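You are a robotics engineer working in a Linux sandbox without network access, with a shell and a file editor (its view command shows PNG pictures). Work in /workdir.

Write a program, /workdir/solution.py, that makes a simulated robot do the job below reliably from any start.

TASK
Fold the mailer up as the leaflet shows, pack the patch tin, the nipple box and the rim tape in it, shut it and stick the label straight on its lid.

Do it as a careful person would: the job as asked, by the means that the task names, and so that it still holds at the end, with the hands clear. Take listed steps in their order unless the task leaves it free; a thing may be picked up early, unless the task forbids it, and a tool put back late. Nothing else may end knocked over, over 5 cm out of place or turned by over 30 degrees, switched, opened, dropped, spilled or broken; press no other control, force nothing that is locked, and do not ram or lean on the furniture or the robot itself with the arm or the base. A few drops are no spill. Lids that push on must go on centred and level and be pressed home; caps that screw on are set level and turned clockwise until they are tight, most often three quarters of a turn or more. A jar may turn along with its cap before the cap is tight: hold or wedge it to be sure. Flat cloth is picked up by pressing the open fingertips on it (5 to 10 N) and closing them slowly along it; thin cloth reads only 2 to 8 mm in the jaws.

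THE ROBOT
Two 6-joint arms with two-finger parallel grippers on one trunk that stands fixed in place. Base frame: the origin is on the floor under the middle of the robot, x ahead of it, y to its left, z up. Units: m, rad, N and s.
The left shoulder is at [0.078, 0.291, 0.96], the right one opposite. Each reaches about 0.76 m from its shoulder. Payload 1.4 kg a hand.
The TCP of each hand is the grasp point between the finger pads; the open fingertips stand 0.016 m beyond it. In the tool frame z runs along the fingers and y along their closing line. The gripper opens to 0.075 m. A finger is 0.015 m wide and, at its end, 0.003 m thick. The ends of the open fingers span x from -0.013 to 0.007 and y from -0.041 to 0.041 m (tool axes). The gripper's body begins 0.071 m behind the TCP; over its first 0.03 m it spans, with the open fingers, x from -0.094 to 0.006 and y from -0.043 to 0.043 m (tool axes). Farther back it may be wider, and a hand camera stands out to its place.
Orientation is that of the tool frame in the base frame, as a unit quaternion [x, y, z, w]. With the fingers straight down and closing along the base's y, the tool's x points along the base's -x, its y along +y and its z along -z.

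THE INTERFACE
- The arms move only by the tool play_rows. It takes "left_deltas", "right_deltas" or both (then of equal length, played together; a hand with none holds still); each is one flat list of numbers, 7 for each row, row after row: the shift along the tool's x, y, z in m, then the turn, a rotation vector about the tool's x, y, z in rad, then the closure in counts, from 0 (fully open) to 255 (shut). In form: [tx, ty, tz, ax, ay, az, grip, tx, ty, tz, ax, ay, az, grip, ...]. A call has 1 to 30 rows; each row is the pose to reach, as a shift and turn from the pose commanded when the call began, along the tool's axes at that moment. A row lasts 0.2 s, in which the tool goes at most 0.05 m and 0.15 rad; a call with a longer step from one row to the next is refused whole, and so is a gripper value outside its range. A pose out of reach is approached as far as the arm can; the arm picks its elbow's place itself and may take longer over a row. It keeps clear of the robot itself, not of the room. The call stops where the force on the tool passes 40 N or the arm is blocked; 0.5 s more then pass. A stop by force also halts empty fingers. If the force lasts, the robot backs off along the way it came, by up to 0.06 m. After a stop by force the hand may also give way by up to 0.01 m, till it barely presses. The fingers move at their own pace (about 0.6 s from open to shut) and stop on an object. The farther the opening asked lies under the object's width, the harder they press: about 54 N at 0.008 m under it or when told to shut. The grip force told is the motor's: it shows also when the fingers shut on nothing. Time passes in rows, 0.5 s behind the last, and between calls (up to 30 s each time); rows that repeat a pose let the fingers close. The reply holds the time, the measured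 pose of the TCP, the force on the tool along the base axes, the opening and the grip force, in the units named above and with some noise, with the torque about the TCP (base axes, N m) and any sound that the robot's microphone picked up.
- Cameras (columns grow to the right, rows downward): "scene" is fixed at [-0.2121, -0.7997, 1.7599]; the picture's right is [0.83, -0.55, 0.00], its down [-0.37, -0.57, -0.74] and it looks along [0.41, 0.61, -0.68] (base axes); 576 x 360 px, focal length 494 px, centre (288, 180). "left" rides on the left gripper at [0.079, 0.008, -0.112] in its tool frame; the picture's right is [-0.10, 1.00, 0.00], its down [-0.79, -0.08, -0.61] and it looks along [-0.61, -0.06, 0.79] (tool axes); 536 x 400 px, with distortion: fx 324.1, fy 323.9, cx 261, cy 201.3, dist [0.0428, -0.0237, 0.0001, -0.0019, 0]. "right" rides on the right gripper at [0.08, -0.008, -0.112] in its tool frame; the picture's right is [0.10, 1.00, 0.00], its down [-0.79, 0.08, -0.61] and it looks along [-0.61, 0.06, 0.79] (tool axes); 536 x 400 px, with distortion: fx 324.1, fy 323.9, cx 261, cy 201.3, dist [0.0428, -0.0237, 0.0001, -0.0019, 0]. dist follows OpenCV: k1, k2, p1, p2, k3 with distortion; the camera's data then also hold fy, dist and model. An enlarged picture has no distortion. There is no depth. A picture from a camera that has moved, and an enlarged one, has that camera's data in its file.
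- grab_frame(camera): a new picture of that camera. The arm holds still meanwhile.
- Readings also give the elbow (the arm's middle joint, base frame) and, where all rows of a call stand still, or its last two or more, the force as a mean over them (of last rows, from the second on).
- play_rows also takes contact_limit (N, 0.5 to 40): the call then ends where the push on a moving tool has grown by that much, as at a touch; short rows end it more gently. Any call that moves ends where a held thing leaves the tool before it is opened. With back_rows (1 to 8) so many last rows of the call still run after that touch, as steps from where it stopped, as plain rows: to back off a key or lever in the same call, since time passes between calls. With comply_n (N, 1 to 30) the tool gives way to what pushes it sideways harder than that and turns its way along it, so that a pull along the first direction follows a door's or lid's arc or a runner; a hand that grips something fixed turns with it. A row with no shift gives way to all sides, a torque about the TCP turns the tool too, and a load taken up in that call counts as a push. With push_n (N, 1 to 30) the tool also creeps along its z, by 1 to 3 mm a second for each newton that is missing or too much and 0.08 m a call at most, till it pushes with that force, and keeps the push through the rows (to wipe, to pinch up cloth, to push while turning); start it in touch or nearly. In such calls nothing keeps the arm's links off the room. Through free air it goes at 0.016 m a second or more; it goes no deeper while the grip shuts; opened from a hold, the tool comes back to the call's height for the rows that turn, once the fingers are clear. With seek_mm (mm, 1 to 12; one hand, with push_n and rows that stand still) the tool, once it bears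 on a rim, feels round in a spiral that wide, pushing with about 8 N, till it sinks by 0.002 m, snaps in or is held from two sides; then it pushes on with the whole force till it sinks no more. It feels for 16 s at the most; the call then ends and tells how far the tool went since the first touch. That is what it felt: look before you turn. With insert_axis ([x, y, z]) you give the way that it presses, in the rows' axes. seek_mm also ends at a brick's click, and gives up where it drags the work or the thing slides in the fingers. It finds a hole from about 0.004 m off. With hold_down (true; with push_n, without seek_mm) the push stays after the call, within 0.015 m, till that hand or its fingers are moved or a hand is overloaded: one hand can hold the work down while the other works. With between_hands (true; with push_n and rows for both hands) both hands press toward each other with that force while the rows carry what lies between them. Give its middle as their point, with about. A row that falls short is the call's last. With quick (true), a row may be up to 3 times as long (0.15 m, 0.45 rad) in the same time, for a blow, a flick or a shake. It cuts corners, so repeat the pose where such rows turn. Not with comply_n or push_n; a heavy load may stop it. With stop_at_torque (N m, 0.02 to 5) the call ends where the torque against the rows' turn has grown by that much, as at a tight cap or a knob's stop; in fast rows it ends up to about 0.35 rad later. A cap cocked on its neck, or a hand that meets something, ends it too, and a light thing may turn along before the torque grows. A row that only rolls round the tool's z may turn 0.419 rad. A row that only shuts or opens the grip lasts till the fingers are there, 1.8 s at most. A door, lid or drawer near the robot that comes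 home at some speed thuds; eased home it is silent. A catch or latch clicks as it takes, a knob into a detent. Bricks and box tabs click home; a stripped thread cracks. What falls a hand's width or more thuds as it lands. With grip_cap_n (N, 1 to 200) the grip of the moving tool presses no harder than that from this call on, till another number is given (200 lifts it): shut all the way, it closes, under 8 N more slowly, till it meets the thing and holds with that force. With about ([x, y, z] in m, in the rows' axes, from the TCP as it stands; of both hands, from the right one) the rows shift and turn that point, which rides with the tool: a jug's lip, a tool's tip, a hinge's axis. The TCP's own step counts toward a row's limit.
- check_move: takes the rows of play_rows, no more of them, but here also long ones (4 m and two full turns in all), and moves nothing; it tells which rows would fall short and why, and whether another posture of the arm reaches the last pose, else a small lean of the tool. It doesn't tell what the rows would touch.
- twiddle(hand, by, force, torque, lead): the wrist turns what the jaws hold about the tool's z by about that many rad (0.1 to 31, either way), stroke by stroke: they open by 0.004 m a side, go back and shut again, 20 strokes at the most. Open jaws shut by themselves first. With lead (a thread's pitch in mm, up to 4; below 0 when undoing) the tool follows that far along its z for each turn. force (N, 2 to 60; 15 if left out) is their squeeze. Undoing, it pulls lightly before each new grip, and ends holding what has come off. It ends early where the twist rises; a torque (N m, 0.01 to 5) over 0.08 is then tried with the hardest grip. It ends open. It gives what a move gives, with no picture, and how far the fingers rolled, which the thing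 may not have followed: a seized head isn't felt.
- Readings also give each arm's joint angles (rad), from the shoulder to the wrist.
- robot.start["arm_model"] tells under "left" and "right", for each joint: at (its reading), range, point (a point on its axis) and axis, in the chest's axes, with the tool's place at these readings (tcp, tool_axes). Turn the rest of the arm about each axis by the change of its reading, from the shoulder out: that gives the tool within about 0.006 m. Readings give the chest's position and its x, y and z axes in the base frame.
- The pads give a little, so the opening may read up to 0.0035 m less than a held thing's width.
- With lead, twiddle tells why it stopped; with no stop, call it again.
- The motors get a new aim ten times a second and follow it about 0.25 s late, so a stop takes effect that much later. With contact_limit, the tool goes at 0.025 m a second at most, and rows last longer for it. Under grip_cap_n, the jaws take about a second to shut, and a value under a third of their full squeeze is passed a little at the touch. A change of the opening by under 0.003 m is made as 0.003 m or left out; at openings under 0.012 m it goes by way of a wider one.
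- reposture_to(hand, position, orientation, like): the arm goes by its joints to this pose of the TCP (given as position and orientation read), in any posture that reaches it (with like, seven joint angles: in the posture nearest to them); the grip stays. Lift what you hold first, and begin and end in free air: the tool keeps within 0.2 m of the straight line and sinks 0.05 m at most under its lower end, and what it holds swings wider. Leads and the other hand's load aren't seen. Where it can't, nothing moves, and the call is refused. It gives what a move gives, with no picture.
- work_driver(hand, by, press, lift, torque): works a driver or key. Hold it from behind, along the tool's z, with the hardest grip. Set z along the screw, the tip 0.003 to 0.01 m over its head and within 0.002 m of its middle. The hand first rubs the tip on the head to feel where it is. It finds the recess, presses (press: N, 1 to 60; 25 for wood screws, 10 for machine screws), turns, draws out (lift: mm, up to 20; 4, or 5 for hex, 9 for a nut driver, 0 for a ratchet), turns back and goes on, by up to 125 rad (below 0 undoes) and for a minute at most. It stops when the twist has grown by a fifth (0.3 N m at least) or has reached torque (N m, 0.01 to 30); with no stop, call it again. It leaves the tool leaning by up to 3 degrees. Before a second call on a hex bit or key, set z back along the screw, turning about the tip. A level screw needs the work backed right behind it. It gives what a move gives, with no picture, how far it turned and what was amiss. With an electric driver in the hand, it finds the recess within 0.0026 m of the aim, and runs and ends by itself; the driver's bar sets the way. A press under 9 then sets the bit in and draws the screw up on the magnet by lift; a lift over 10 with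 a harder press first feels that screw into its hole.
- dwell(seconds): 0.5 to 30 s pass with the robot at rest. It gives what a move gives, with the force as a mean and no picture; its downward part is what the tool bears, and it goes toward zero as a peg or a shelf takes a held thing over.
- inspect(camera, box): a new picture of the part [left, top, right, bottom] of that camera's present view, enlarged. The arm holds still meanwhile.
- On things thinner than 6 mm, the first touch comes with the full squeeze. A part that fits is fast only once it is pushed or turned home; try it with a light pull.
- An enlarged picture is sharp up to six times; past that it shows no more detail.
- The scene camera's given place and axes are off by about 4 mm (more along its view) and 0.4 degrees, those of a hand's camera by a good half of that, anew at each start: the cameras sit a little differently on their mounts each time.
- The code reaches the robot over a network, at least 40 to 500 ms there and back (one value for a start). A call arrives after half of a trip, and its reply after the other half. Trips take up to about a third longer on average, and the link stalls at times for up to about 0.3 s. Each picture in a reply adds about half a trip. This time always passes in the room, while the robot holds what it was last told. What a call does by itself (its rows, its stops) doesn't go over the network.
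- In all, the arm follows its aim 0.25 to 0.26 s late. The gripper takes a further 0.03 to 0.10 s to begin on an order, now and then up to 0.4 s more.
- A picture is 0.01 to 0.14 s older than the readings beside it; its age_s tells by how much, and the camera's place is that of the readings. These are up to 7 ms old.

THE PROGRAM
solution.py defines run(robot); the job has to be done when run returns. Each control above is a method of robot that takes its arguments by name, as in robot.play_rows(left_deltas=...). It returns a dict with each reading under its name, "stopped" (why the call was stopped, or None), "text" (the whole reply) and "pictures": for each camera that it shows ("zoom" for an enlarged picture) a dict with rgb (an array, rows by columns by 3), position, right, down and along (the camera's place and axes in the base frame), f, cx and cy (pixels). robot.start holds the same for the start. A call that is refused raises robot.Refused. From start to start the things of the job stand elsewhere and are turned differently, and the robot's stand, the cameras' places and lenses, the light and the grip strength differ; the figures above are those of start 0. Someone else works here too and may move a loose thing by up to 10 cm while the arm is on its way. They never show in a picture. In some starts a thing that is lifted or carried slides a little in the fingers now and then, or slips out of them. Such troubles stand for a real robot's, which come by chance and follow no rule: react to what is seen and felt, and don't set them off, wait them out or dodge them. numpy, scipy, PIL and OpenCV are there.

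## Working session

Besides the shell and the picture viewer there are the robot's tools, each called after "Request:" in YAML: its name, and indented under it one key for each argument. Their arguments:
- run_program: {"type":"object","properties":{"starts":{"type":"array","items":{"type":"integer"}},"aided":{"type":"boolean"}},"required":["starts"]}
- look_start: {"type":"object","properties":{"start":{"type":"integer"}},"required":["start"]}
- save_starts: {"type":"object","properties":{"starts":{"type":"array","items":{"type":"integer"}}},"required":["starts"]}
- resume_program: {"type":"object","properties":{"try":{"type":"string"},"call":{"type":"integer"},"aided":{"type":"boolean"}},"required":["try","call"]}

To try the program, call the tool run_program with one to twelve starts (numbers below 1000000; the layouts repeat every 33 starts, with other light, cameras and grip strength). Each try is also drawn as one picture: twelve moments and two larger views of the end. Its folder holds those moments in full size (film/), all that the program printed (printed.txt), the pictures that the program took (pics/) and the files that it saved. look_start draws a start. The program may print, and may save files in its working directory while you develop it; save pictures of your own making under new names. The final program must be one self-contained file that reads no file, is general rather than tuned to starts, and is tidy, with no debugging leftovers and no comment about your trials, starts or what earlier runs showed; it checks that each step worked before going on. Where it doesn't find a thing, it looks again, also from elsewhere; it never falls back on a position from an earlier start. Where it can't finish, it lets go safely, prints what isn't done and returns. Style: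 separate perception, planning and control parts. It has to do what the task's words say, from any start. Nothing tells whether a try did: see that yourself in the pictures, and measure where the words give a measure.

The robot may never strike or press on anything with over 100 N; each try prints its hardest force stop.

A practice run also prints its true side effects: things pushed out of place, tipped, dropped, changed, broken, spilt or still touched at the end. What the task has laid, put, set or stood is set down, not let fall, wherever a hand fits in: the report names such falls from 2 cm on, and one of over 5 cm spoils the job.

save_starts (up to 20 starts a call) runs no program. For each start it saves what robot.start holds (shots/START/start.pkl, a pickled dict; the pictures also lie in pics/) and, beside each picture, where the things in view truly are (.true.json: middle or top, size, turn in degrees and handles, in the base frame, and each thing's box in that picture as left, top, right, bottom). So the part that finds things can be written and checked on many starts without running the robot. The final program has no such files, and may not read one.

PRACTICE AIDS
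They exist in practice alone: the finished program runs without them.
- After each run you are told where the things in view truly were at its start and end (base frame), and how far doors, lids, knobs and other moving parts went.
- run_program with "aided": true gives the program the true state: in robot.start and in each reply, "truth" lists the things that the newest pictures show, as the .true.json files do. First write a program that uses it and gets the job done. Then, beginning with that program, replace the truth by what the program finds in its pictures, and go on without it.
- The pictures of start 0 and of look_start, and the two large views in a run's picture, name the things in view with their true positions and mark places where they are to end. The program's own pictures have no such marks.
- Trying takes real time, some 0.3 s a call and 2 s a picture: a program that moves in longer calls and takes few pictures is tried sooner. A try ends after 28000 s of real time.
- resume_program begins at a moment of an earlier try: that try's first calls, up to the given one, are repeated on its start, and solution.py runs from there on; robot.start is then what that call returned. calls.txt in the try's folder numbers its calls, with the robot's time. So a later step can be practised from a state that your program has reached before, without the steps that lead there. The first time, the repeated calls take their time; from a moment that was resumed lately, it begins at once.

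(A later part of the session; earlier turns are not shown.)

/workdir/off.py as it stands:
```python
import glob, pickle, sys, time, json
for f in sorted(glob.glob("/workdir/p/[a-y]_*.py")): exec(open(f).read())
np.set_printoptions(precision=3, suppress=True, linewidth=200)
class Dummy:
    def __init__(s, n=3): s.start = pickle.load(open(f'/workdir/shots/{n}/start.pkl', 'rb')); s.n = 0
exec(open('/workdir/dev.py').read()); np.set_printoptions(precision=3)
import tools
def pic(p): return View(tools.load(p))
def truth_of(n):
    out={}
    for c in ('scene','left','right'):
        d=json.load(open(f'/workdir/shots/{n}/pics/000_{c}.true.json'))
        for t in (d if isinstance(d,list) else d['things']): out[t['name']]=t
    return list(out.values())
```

```bash
cd /workdir && ls && wc -l p/*.py dev.py truth.py off.py x/*.py && cat b.sh && cat p/a_geo.py p/b_arm.py p/c_model.py
```

```text
__pycache__
an1.py
an2.py
an3.py
an4.py
an5.py
b.sh
calall.pkl
dev.py
geo.py
hs.py
off.py
outl.py
p
pics
recal.py
rect.py
runs
shots
solution.py
src
start0
sv.py
t_b.py
t_find.py
tools.py
top.py
truth.py
v
x
  162 p/a_geo.py
  133 p/b_arm.py
   93 p/c_model.py
  131 p/d_space.py
   78 p/e_rig.py
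  271 p/f_see.py
   44 p/g_eyes.py
   52 p/h_plan.py
   65 p/j_job.py
   63 dev.py
   36 truth.py
   14 off.py
    8 x/cal.py
 1150 total
#!/bin/bash
cd /workdir; cat p/[a-y]_*.py dev.py "$@" > solution.py; python3 -m py_compile solution.py
"""Folds a mailer, packs three spares in it, shuts it and labels it.

Parts: geometry, models (arm, mailer, free space), control, perception, planning, and the job itself.
Lengths are in metres; fold angles are in degrees, all other angles in radians.
"""
import itertools

import cv2
import numpy as np
from scipy.spatial.transform import Rotation

MM = 0.001
EX, EY, EZ = np.eye(3)


class Trouble(Exception):
    """A step did not work out."""


# ---------------------------------------------------------------- geometry (all of it takes arrays of things)

def vec(*parts):
    return np.stack(np.broadcast_arrays(*parts), -1).astype(float)


def dot(a, b):
    return np.sum(a * b, -1)


def norm(a):
    return np.linalg.norm(a, axis=-1)


def unit(a):
    return np.asarray(a, float) / (norm(a)[..., None] + 1e-12)


def sind(degrees):
    return np.sin(np.radians(degrees))


def cosd(degrees):
    return np.cos(np.radians(degrees))


def rot(turn):
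    turn = np.asarray(turn, float)
    return Rotation.from_rotvec(turn.reshape(-1, 3)).as_matrix().reshape(turn.shape[:-1] + (3, 3))


def rotvec(R):
    return Rotation.from_matrix(R.reshape(-1, 3, 3)).as_rotvec().reshape(R.shape[:-2] + (3,))


def pose(position=(0, 0, 0), R=np.eye(3)):
    position = np.asarray(position, float)
    T = np.zeros(np.broadcast_shapes(position.shape[:-1], R.shape[:-2]) + (4, 4))
    T[..., :3, :3], T[..., :3, 3], T[..., 3, 3] = R, position, 1
    return T


def shift(x=0.0, y=0.0, z=0.0):
    return pose(vec(x, y, z))


def turn(axis, degrees):
    return pose(R=rot(np.radians(degrees)[..., None] * axis))


def inv(T):
    R = np.swapaxes(T[..., :3, :3], -1, -2)
    return pose(-(R @ T[..., :3, 3:])[..., 0], R)


def place(T, point):
    """One point for each pose."""
    return (T[..., :3, :3] @ np.asarray(point, float)[..., None])[..., 0] + T[..., :3, 3]


def apply(T, points):
    """A list of points for each pose."""
    return points @ np.swapaxes(T[..., :3, :3], -1, -2) + T[..., None, :3, 3]


def twist(x):
    return pose(x[..., :3], rot(x[..., 3:]))


def untwist(T):
    return np.concatenate([T[..., :3, 3], rotvec(T[..., :3, :3])], -1)


def axes(z, toward):
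    """The orientation with this z whose x leans toward the given direction."""
    z = unit(z)
    x = unit(toward - z * dot(np.asarray(toward, float), z)[..., None])
    z = np.broadcast_to(z, x.shape)
    return np.stack([x, np.cross(z, x), z], -1)


def heading(T):
    return np.degrees(np.arctan2(T[..., 1, 0], T[..., 0, 0]))


def wrap(degrees, period=360):
    return (degrees + period / 2) % period - period / 2


def gap(A, B):
    """Distance and angle between poses."""
    x = untwist(inv(A) @ B)
    return norm(x[..., :3]), norm(x[..., 3:])


def blend(A, B, share):
    return A @ twist(np.asarray(share, float)[..., None] * untwist(inv(A) @ B))


def grid(*ranges):
    """All combinations of the values, as one array for each range."""
    return np.array(list(itertools.product(*ranges)), float).reshape(-1, len(ranges)).T


def rim_points(polygon, step):
    """Points along a closed polygon's sides, and each side's direction."""
    points, ways = [], []
    for a, b in zip(polygon, np.roll(polygon, -1, 0)):
        count = max(1, round(norm(b - a) / step))
        points += [a + (b - a) * (i + 0.5) / count for i in range(count)]
        ways += [unit(b - a)] * count
    return np.array(points), np.array(ways)


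def inside(polygon, points):
    """Which of the plane points lie within the polygon."""
    result = np.zeros(points.shape[:-1], bool)
    x, y = points[..., 0], points[..., 1]
    for (ax, ay), (bx, by) in zip(polygon, np.roll(polygon, -1, 0)):
        if ay != by:
            result ^= ((ay > y) != (by > y)) & (x < ax + (y - ay) * (bx - ax) / (by - ay))
    return result


def block_points(T, size, step=0.015):
    """Points on the top and sides of a block that stands on the origin of T."""
    points = grid(*[np.linspace(-s / 2, s / 2, max(2, round(s / step) + 1)) for s in size]).T
    outer = (np.abs(points[:, :2]) > np.array(size[:2]) / 2 - 1e-6).any(1) | (points[:, 2] > size[2] / 2 - 1e-6)
    return apply(T, points[outer] + [0, 0, size[2] / 2])


def settle(misses, x, soft, rounds=3):
    """Least squares that heeds misses beyond `soft` less and less; gives the solution and its misses."""
    for _ in range(rounds):
        miss = misses(x)
        J, step = np.stack([(misses(x + 1e-6 * e) - miss) / 1e-6 for e in np.eye(len(x))], 1), 0 * x
        weight = np.ones(len(miss))
        for _ in range(15):
            step = -np.linalg.solve((J.T * weight) @ J, J.T @ (weight * miss))
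            weight = 1 / (1 + ((miss + J @ step) / soft) ** 2)
        x = x + step
    return x, misses(x)


# ---------------------------------------------------------------- model of the arms

JOINTS = [0, 1, 3, 4, 5, 6]
OPEN = 75 * MM
TIP = np.array([1, 0, 16]) * MM

# An arm's errors: joint zeros, camera mount (shift, turn), foot shift, foot tilt.
ERROR_MEAN = np.array([0, -6, 5, 7, 0, 0, 0.3, 0, 3.4, 2, 1, 0, 4, 0, -1.5, 0, -17]) / 1000
ERROR_MIRRORED = np.array([-2, 0, 0, 0, 2, 5, 0, 0, 0, 0, 0, 0, 0, 0.7, 0, 10, 0]) / 1000
ERROR_SPREAD = np.array([15, 12, 10, 35, 40, 40, 2.2, 2.2, 2.7, 4, 4, 4, 4, 3, 3, 5, 5]) / 1000
FLEX = np.array([1.0, 0.2, 13.5, 15, -10]) / 1000
MASSES = np.array([1.2, 0.9, 0.4, 0.4, 0.8])


class Linkage:
    """Closed-form kinematics. Angles: swing, lift, elbow, wrist pitch, wrist side, roll."""

    def __init__(self, model, chest):
        points = apply(chest, np.array(model["point"])[JOINTS])
        ways = unit(np.array(model["axis"])[JOINTS] @ chest[:3, :3].T)
        u, _, vt = np.linalg.svd(np.array(model["tool_axes"]).T)
        tool = chest @ pose(model["tcp"], u @ vt)
        along = np.linalg.lstsq(np.stack([ways[4], -ways[5]], 1), points[5] - points[4], rcond=None)[0][0]
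        wrist = points[4] + along * ways[4]
        self.wrist = place(inv(tool), wrist)
        self.foot = points[0]
        self.shoulder = np.array([norm((points[1] - points[0])[:2]), points[1][2]])
        self.links = norm(np.array([points[2] - points[1], points[3] - points[2], wrist - points[3]]))
        mirror = np.sign(ways[0][2])
        signs = np.array([mirror, 1, 1, 1, mirror, mirror])
        zeros = np.array([0, 0, 0.24, -0.24, np.pi / 2, 0])
        self.limits = np.sort((np.array(model["range"])[JOINTS] - zeros[:, None]) * signs[:, None], 1)

    @staticmethod
    def plane(swing):
        ahead = vec(np.cos(swing), np.sin(swing), 0)
        return ahead, np.cross(EZ, ahead), lambda a: np.sin(a)[..., None] * ahead + np.cos(a)[..., None] * EZ

    def forward(self, q):
        """The tool's pose; the places of shoulder, elbow, knuckle and wrist; the axes of the last five joints."""
        ahead, left, along = self.plane(q[..., 0])
        pitches = np.cumsum(q[..., 1:4], -1)
        joints = [self.foot * [1, 1, 0] + self.shoulder[0] * ahead + self.shoulder[1] * EZ]
        for i in range(3):
            joints.append(joints[-1] + self.links[i] * along(pitches[..., i]))
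        across = along(pitches[..., 2] + np.pi / 2)
        z = np.cos(q[..., 4:5]) * along(pitches[..., 2]) - np.sin(q[..., 4:5]) * left
        R = axes(z, np.cos(q[..., 5:]) * across + np.sin(q[..., 5:]) * np.cross(z, across))
        return pose(joints[3] - R @ self.wrist, R), np.stack(joints, -2), np.stack([left, left, left, across, z], -2)

    def inverse(self, T):
        """Angles for the poses; one that is too far gets an elbow angle below zero."""
        x, z, wrist = T[..., :3, 0], T[..., :3, 2], place(T, self.wrist)
        swing = np.arctan2(wrist[..., 1] - self.foot[1], wrist[..., 0] - self.foot[0])
        ahead, left, along = self.plane(swing)
        pitch = np.arctan2(dot(z, ahead), z[..., 2]) % (2 * np.pi)
        span = wrist - self.links[2] * along(pitch) - self.foot * [1, 1, 0] - self.shoulder[0] * ahead - self.shoulder[1] * EZ
        upper, lower = self.links[:2]
        cosine = (dot(span, span) - upper ** 2 - lower ** 2) / (2 * upper * lower)
        elbow = np.arccos(np.clip(cosine, -1, 1))
        lift = (np.arctan2(dot(span, ahead), span[..., 2]) + 1) % (2 * np.pi) - 1
        lift = lift - np.arctan2(lower * np.sin(elbow), upper + lower * np.cos(elbow))
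        across = along(pitch + np.pi / 2)
        return vec(swing, lift, elbow - np.maximum(cosine - 1, 0), pitch - lift - elbow,
                   -np.arcsin(np.clip(dot(z, left), -1, 1)), np.arctan2(dot(np.cross(across, x), z), dot(across, x)))

    def room(self, q):
        """How far (rad) the postures stay from the limits and from a stretched elbow or a wrist turned square."""
        room = np.minimum(q - self.limits[:, 0], self.limits[:, 1] - q)
        room[..., 2] = np.minimum(room[..., 2], (q[..., 2] - 0.25) / 2)
        room[..., 4] -= 0.15
        return room.min(-1)


class Arm:
    """One arm: what it was told, what it reads, and where its hand truly is."""

    def __init__(self, side, start):
        self.side = side
        self.sign = 1 if side == "left" else -1
        self.linkage = Linkage(start["arm_model"][side], pose(start["chest position"], np.array(start["chest axes"]).T))
        self.errors = self.usual_errors()
        self.mount = None
        self.read(start)
        self.aim_q = self.q
        self.opening = OPEN

    def usual_errors(self):
        return ERROR_MEAN + self.sign * ERROR_MIRRORED

    def read(self, reply):
        R = Rotation.from_quat(reply[self.side + "_orientation"]).as_matrix()
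        self.q = self.linkage.inverse(pose(reply[self.side + "_position"], R))
        self.force = np.array(reply[self.side + "_wrist_force"])
        self.width = reply[self.side + "_grip_width"]
        self.squeeze = reply[self.side + "_grasp_force"]

    def bend(self, q, errors):
        """What the links' angles have beyond the motors' readings."""
        T, joints, ways = self.linkage.forward(q)
        hand = place(T, self.linkage.wrist + [0.02, 0, 0.05])[..., None, :]
        centres = np.concatenate([(joints[..., :2, :] + joints[..., 1:3, :]) / 2, joints[..., 2:, :], hand], -2)
        moments = np.cumsum((centres * MASSES[:, None])[..., ::-1, :], -2)[..., ::-1, :]
        levers = moments - np.cumsum(MASSES[::-1])[::-1, None] * joints[..., [0, 1, 2, 3, 3], :]
        sag = FLEX * -9.81 * np.cross(ways, levers)[..., 2]
        return errors[:6] + np.concatenate([0 * sag[..., :1], sag], -1)

    def footing(self, errors):
        R, foot = rot([errors[15], errors[16], 0]), self.linkage.foot
        return pose(foot - R @ foot + errors[12:15], R)

    def true(self, q, errors=None):
        errors = self.errors if errors is None else errors
        return self.footing(errors) @ self.linkage.forward(q + self.bend(q, errors))[0]

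    def camera(self, q, errors=None):
        errors = self.errors if errors is None else errors
        return self.true(q, errors) @ self.mount @ twist(errors[6:12])

    def solve(self, T):
        """Motor angles that put the hand truly at the poses."""
        links = self.linkage.inverse(inv(self.footing(self.errors)) @ T)
        return links - self.bend(links, self.errors)

    @property
    def at(self):
        return self.true(self.q)

    @property
    def aim(self):
        return self.true(self.aim_q)


# ---------------------------------------------------------------- model of the mailer
# Its frame: x to its right, y to its back, z up, from the middle of the base panel.
# A panel's frame: x from its crease outward, y out of its inner face, z along the crease.

CARD = 3 * MM
SIDES = (1, -1)


class Panel:
    def __init__(self, parent, crease, outward, outline):
        self.parent = parent
        out = vec(*outward, 0)
        self.flat = pose(vec(*crease, 0) * MM, np.stack([out, EZ, np.cross(out, EZ)], 1))
        shape = apply(inv(self.flat), vec(*np.array(outline).T, 0) * MM)[:, [0, 2]]
        self.shape = shape if cv2.contourArea(shape.astype(np.float32) * 1000, True) > 0 else shape[::-1]
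        self.length, self.low, self.high = shape[:, 0].max(), shape[:, 1].min(), shape[:, 1].max()
        face = grid(np.arange(shape[:, 0].min() + 0.008, self.length, 0.012), np.arange(self.low + 0.008, self.high, 0.012)).T
        self.points = self.lift(np.vstack([rim_points(self.shape, 0.008)[0], face[inside(self.shape, face)]]))

    @staticmethod
    def lift(points, height=0.0):
        return vec(points[..., 0], height, points[..., 1])


def cut_blank():
    """The die line in mm. Panels at the sides are named with their side: 1 right, -1 left."""
    def whole(half):
        return half + [(-x, y) for x, y in half[::-1] if x]

    panels = {
        "base": Panel(None, (0, 0), (1, 0), whole([(88.2, -56.5), (88.2, 56.5)])),
        "front": Panel("base", (0, -56.5), (0, -1),
                       whole([(84.8, -56.5), (84.8, -129.2), (11, -129.2), (9.3, -123.4), (5.3, -119.5), (0, -118.2)])),
        "back": Panel("base", (0, 56.5), (0, 1), whole([(84.8, 56.5), (84.8, 129.2)])),
        "lid": Panel("back", (0, 129.2), (0, 1), whole([(76.6, 129.2), (76.6, 237.5)])),
        "flap": Panel("lid", (0, 237.5), (0, 1),
                      whole([(71.9, 237.5), (71.9, 283), (70.5, 291), (65.4, 299), (58, 303.8), (50, 305.3)]))}
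    ear = [(84.8, 60), (132, 60), (136, 64), (136, 111), (111, 125.2), (84.8, 127)]
    wing = [(76.6, 131.8), (87, 133.3), (94.2, 135.8), (107.5, 143), (117.5, 151.6), (129.2, 164.2), (139.5, 178.3),
            (139.5, 209.5), (76.6, 231.5)]
    strips = {"outer": [(88.2, 56.4), (93, 57.7), (161.3, 57.7)], "top": [(161.3, 53.5), (168, 53.3)],
              "inner": [(168, 53.3), (237, 50.5), (237, 41), (239.5, 38.5), (239.5, 21), (237, 18.5)]}
    for side in SIDES:
        for wall, end in (("front", -1), ("back", 1)):
            panels[wall + " ear", side] = Panel(wall, (84.8 * side, 88 * end), (side, 0), np.array(ear) * [side, end])
        panels["wing", side] = Panel("lid", (76.6 * side, 194), (side, 0), np.array(wing) * [side, 1])
        parent = "base"
        for name, half in strips.items():
            outline = np.array(half + [(x, -y) for x, y in half[::-1]]) * [side, 1]
            panels[name, side] = Panel(parent, (half[0][0] * side, 0), (side, 0), outline)
            parent = name, side
    return panels


PANELS = cut_blank()
CREASES = list(PANELS)[1:]
SLOT = np.array([(78.6, 18.5), (78.6, 41), (83.4, 41), (83.4, 18.5)]) * MM
LINKS = {name: inv(PANELS[PANELS[name].parent].flat) @ PANELS[name].flat for name in CREASES}


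class Mailer:
    """The mailer's pose and fold angles."""

    def __init__(self, T, angles=None):
        self.T = T
        self.angles = angles or dict.fromkeys(CREASES, 0.0)

    def __getitem__(self, name):
        return self.angles[name]

    def bent(self, changes, T=None):
        return Mailer(self.T if T is None else T, {**self.angles, **changes})

    def frames(self):
        frames = {"base": self.T @ PANELS["base"].flat}
        for name in CREASES:
            frames[name] = frames[PANELS[name].parent] @ LINKS[name] @ turn(EZ, self.angles[name])
        return frames

    def frame(self, name):
        if name == "base":
            return self.T @ PANELS["base"].flat
        return self.crease(name) @ turn(EZ, self.angles[name])

    def crease(self, name):
        """The panel's frame as if it were not folded."""
        return self.frame(PANELS[name].parent) @ LINKS[name]

    def points(self, only=None, without=()):
        frames = self.frames()
        return np.vstack([apply(frames[name], PANELS[name].points) for name in only or PANELS if name not in without])
```

```bash
cd /workdir && cat p/d_space.py p/e_rig.py
```

```text
# ---------------------------------------------------------------- model of the free space

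STAND_FRONT, STAND_TOP = 0.115, 0.905
LINK_RADIUS = 0.04


def finger_distance(P, opening):
    """Rough signed distance of points in the tool frame from the fingers."""
    x, y, up = P[..., 0], np.abs(P[..., 1]) - opening / 2, 0.016 - P[..., 2]
    slant = np.minimum((-x - 0.0045 - up) * 0.71, (-x + 0.06 - 2.2 * up) * 0.41)
    outer = y - 0.003 - np.maximum(0.17 * up, 0.33 * up - 0.0045)
    return np.maximum.reduce([-up, up - 0.08, x - 0.0065, -x - 0.094, slant, 0.04 * up - y, outer])


def body_distance(P, opening):
    """Rough signed distance of points in the tool frame from the gripper's body, its motor and the camera."""
    x, y, z = P[..., 0], np.abs(P[..., 1]), P[..., 2]
    plate = np.maximum.reduce([np.abs(x + 0.044) - 0.05, y - np.maximum(0.043, opening / 2 + 0.024), np.abs(z + 0.075) - 0.013])
    motor = np.maximum(np.hypot(x + 0.044, y) - 0.03, np.abs(z + 0.14) - 0.055)
    camera = np.maximum.reduce([np.abs(x - 0.042) - 0.057, y - 0.02, np.abs(z + 0.12) - 0.016])
    return np.minimum.reduce([plate, motor, camera])


def link_distance(P, a, b):
    """Distance of points from the arm's link between a and b."""
    way, rel = (b - a)[..., None, :], P - a[..., None, :]
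    along = np.clip(dot(rel, way) / dot(way, way), 0, 1)
    return norm(rel - along[..., None] * way) - LINK_RADIUS


def hand_parts(opening):
    """Points on the hand's convex parts, in the tool frame: lower and upper fingers, plate, motor, camera."""
    half = opening / 2 / MM
    wide = max(43, half + 24)
    levels = [grid(xs, np.add(ys, half), [z]).T for xs, ys, z in (((-4.5, 6.5), (0, 3), 16), ((-29, 6.5), (1, 8), -12),
                                                                 ((-56, -25, 6.5), (2, 17), -40), ((-93, -44, 6.5), (3, 22), -54))]
    fingers = [np.vstack(part) * [1, side, 1] for part in (levels[:3], levels[2:]) for side in SIDES]
    plate = grid((-94, -60, -27, 6.5), (-wide, -wide / 2, 0, wide / 2, wide), (-62, -88)).T
    angle, z = grid(np.arange(0, 360, 45), (-110, -135, -160, -190))
    camera = grid((-15, 25, 65, 99), (-20, 20), (-104, -136)).T
    return [part * MM for part in (*fingers, plate, vec(-44 + 30 * cosd(angle), 30 * sind(angle), z), camera)]


def arm_parts(arm, q, opening):
    """Points on the convex parts of a hand and its arm."""
    joints, T = arm.linkage.forward(q)[1], arm.true(q)
    spine = np.vstack([np.linspace(joints[i], joints[i + 1], count) for i, count in enumerate((6, 7, 3))])
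    ball = unit(np.vstack([np.eye(3), -np.eye(3), grid(SIDES, SIDES, SIDES).T])) * LINK_RADIUS
    return [apply(T, part) for part in hand_parts(opening)] + [np.vstack([a + ball, b + ball]) for a, b in zip(spine, spine[1:])]


def arm_points(arm, q, opening):
    return np.unique(np.vstack(arm_parts(arm, q, opening)), axis=0)


class Space:
    """Tells how much clearance postures have from the table, the robot and the things that stand about."""

    def __init__(self, table):
        self.table = table
        self.things = {}

    def fixed(self, without=()):
        return np.vstack([np.zeros((0, 3))] + [points for name, points in self.things.items() if name not in without])

    def own_margin(self, arm, q, T, opening):
        """Clearance from the joints' limits, the table (but for the fingertips) and the robot's stand."""
        local = np.vstack(hand_parts(opening))
        hand = apply(T, local)
        joints = arm.linkage.forward(q)[1][..., 2:, :]
        stand = lambda P: np.maximum(P[..., 0] - STAND_FRONT, P[..., 2] - STAND_TOP).min(-1)
        low = hand[..., 2] - self.table + np.interp(local[:, 2], [-0.04, -0.012, 0.016], [0, 0.01, 1])
        return np.minimum.reduce([arm.linkage.room(q) * 0.12, low.min(-1), joints[..., 2].min(-1) - self.table - LINK_RADIUS,
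                                  stand(hand) - 0.018, stand(joints) - LINK_RADIUS - 0.018])

    @staticmethod
    def hand_margin(T, opening, points, fingers=True):
        """Clearance of the hand from the points."""
        if not len(points):
            return np.full(T.shape[:-2], 1.0)
        local = apply(inv(T).astype(np.float32), points.astype(np.float32))
        distance = body_distance(local, opening)
        return (np.minimum(distance, finger_distance(local, opening)) if fingers else distance).min(-1)

    def arm_margin(self, arm, q, T, opening, points, fingers=True):
        """Clearance of the hand and the forearm from the points."""
        joints, few = arm.linkage.forward(q)[1].astype(np.float32), points[::3].astype(np.float32)
        links = [link_distance(few, joints[..., i, :], joints[..., i + 1, :]).min(-1, initial=1.0) for i in (1, 2)]
        return np.minimum.reduce([self.hand_margin(T, opening, points, fingers), *links])

    def margin(self, arm, T, opening, points, touched=None, other=None, q=None):
        """The least of all clearances for each pose. The fingers may meet the points in `touched`;
        `other` are points on the other arm."""
        shape = T.shape[:-2]
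        T = T.reshape(-1, 4, 4)
        q = arm.solve(T) if q is None else q.reshape(-1, 6)
        result = self.own_margin(arm, q, T, opening)
        for group, fingers, spare in ((other, True, 0.018), (points, True, 0.0), (touched, False, 0.0)):
            alive = np.flatnonzero(result > -0.004)
            for i in (np.array_split(alive, len(alive) // 200 + 1) if group is not None and len(alive) else ()):
                result[i] = np.minimum(result[i], self.arm_margin(arm, q[i], T[i], opening, group, fingers) - spare)
        return result.reshape(shape)

    def route(self, arm, goal, opening, points, other, wanted=0.012):
        """Postures that lead from the arm's aim to the goal posture through free air."""
        def track(*stations):
            return np.vstack([np.linspace(a, b, 2 + int(np.abs(b - a).max() / 0.05)) for a, b in zip(stations, stations[1:])])

        def clear(q):
            T = arm.true(q)
            margin = np.minimum(self.margin(arm, T, opening, points, other=other, q=q), place(T, TIP)[:, 2] - self.table)
            away = [np.abs(q - q[i]).max(1) * 0.04 for i in (0, -1)]
            return (margin >= np.minimum.reduce([away[0] + margin[0] - 0.003, away[1] + margin[-1] - 0.003, 0 * margin + wanted])).all()

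        start, random = arm.aim_q, np.random.default_rng(0)
        if clear(track(start, goal)):
            return [goal]
        ends = arm.true(np.array([start, goal]))
        for count, shares in ((150, (0.5,)), (400, (0.1, 0.9))):
            scale = np.linspace(0.25, 1.5, count)[:, None, None]
            stray = scale * (random.normal(size=(count, len(shares), 6)) * [0.06, 0.06, 0.04, 0.25, 0.25, 0.25] + [0, 0, 0.08, 0, 0, 0])
            middle = arm.true(start + np.array(shares)[:, None] * (goal - start))
            T = pose(middle[..., :3, 3] + stray[..., :3], rot(stray[..., 3:]) @ middle[..., :3, :3])
            q = arm.solve(T)
            free = self.margin(arm, T, opening, points, other=other, q=q).min(1) > wanted
            for stations in q[free][:60]:
                if clear(track(start, *stations, goal)):
                    return [*stations, goal]
        raise Trouble(f"the {arm.side} hand finds no free way to {np.round(ends[1, :3, 3], 3)}")


# ---------------------------------------------------------------- control

ROW = 0.2


class Rig:
    """Moves both arms along paths of true hand poses."""

    def __init__(self, robot):
        self.robot = robot
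        self.left, self.right = self.arms = [Arm(side, robot.start) for side in ("left", "right")]
        self.heard = ""

    def other(self, arm):
        return self.right if arm is self.left else self.left

    def take(self, reply):
        for arm in self.arms:
            arm.read(reply)
        self.heard = reply["text"]
        return reply["stopped"] or ("out of reach" if "short by" in reply["text"] else None)

    @staticmethod
    def paced(arm, stations, speed, spin):
        """Rows of motor angles along the arm's aim and the stations, at an even pace."""
        q = np.vstack([arm.aim_q, stations])
        q = np.vstack([np.linspace(a, b, 1 + int(np.abs(b - a).max() / 0.04), endpoint=False) for a, b in zip(q, q[1:])] + [q[-1]])
        T = arm.linkage.forward(q)[0]
        distance, angle = gap(T[:-1], T[1:])
        cost = np.maximum.reduce([distance / speed, angle / spin, np.abs(np.diff(q, axis=0)).max(1) / 0.9, 0 * angle + 1e-6])
        clock = np.r_[0, np.cumsum(cost)]
        ticks = np.linspace(0, clock[-1], 1 + int(np.ceil(clock[-1] / ROW)))[1:]
        return np.stack([np.interp(ticks, clock, joint) for joint in q.T], 1)

    def play(self, tracks, openings=None, **options):
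        """Plays rows of motor angles for one arm or both; returns why that stopped early, or None."""
        count = max(len(track) for track in tracks.values())
        for first in range(0, count, 30):
            rows, index = {}, np.arange(first, min(count, first + 30))
            for arm, track in tracks.items():
                q = np.asarray(track)[np.minimum(index, len(track) - 1)]
                opening = np.atleast_1d((openings or {}).get(arm, arm.opening))
                opening = np.clip(opening[np.minimum(index, len(opening) - 1)], 0, OPEN)
                steps = untwist(inv(arm.linkage.forward(arm.aim_q)[0]) @ arm.linkage.forward(q)[0])
                rows[arm.side + "_deltas"] = np.c_[steps, 255 * (1 - opening / OPEN)].ravel().tolist()
                arm.aim_q, arm.opening = q[-1], float(opening[-1])
            stopped = self.take(self.robot.play_rows(**rows, **options))
            if stopped:
                for arm in tracks:
                    arm.aim_q = arm.q
                return stopped
        return None

    def rows(self, arm, stations, speed=0.08, spin=0.6):
        """Rows that take the hand along straight lines through the poses."""
        T = np.concatenate([arm.aim[None], np.reshape(stations, (-1, 4, 4))])
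        distance, angle = gap(T[:-1], T[1:])
        counts = 1 + np.maximum(distance / 0.015, angle / 0.08).astype(int)
        q = arm.solve(np.concatenate([blend(a, b, np.arange(1, n + 1) / n) for a, b, n in zip(T, T[1:], counts)]))
        if arm.linkage.room(q[-1]) < -0.1 or arm.linkage.room(q).min() < -0.15:
            raise Trouble(f"the {arm.side} hand cannot reach {np.round(T[-1, :3, 3], 3)}")
        return self.paced(arm, q, speed, spin)

    def move(self, arm, *stations, speed=0.08, spin=0.6, opening=None, **options):
        rows = self.rows(arm, np.concatenate([np.reshape(T, (-1, 4, 4)) for T in stations]), speed, spin)
        return self.play({arm: rows}, None if opening is None else {arm: opening}, **options)

    def swing(self, arm, postures, opening=None):
        """Goes by the joints through free air."""
        return self.play({arm: self.paced(arm, postures, 0.2, 0.68)}, None if opening is None else {arm: opening})

    def grip(self, arm, opening, **options):
        return self.play({arm: [arm.aim_q]}, {arm: opening}, **options)

    def wait(self, seconds):
        self.take(self.robot.dwell(seconds=seconds))
```

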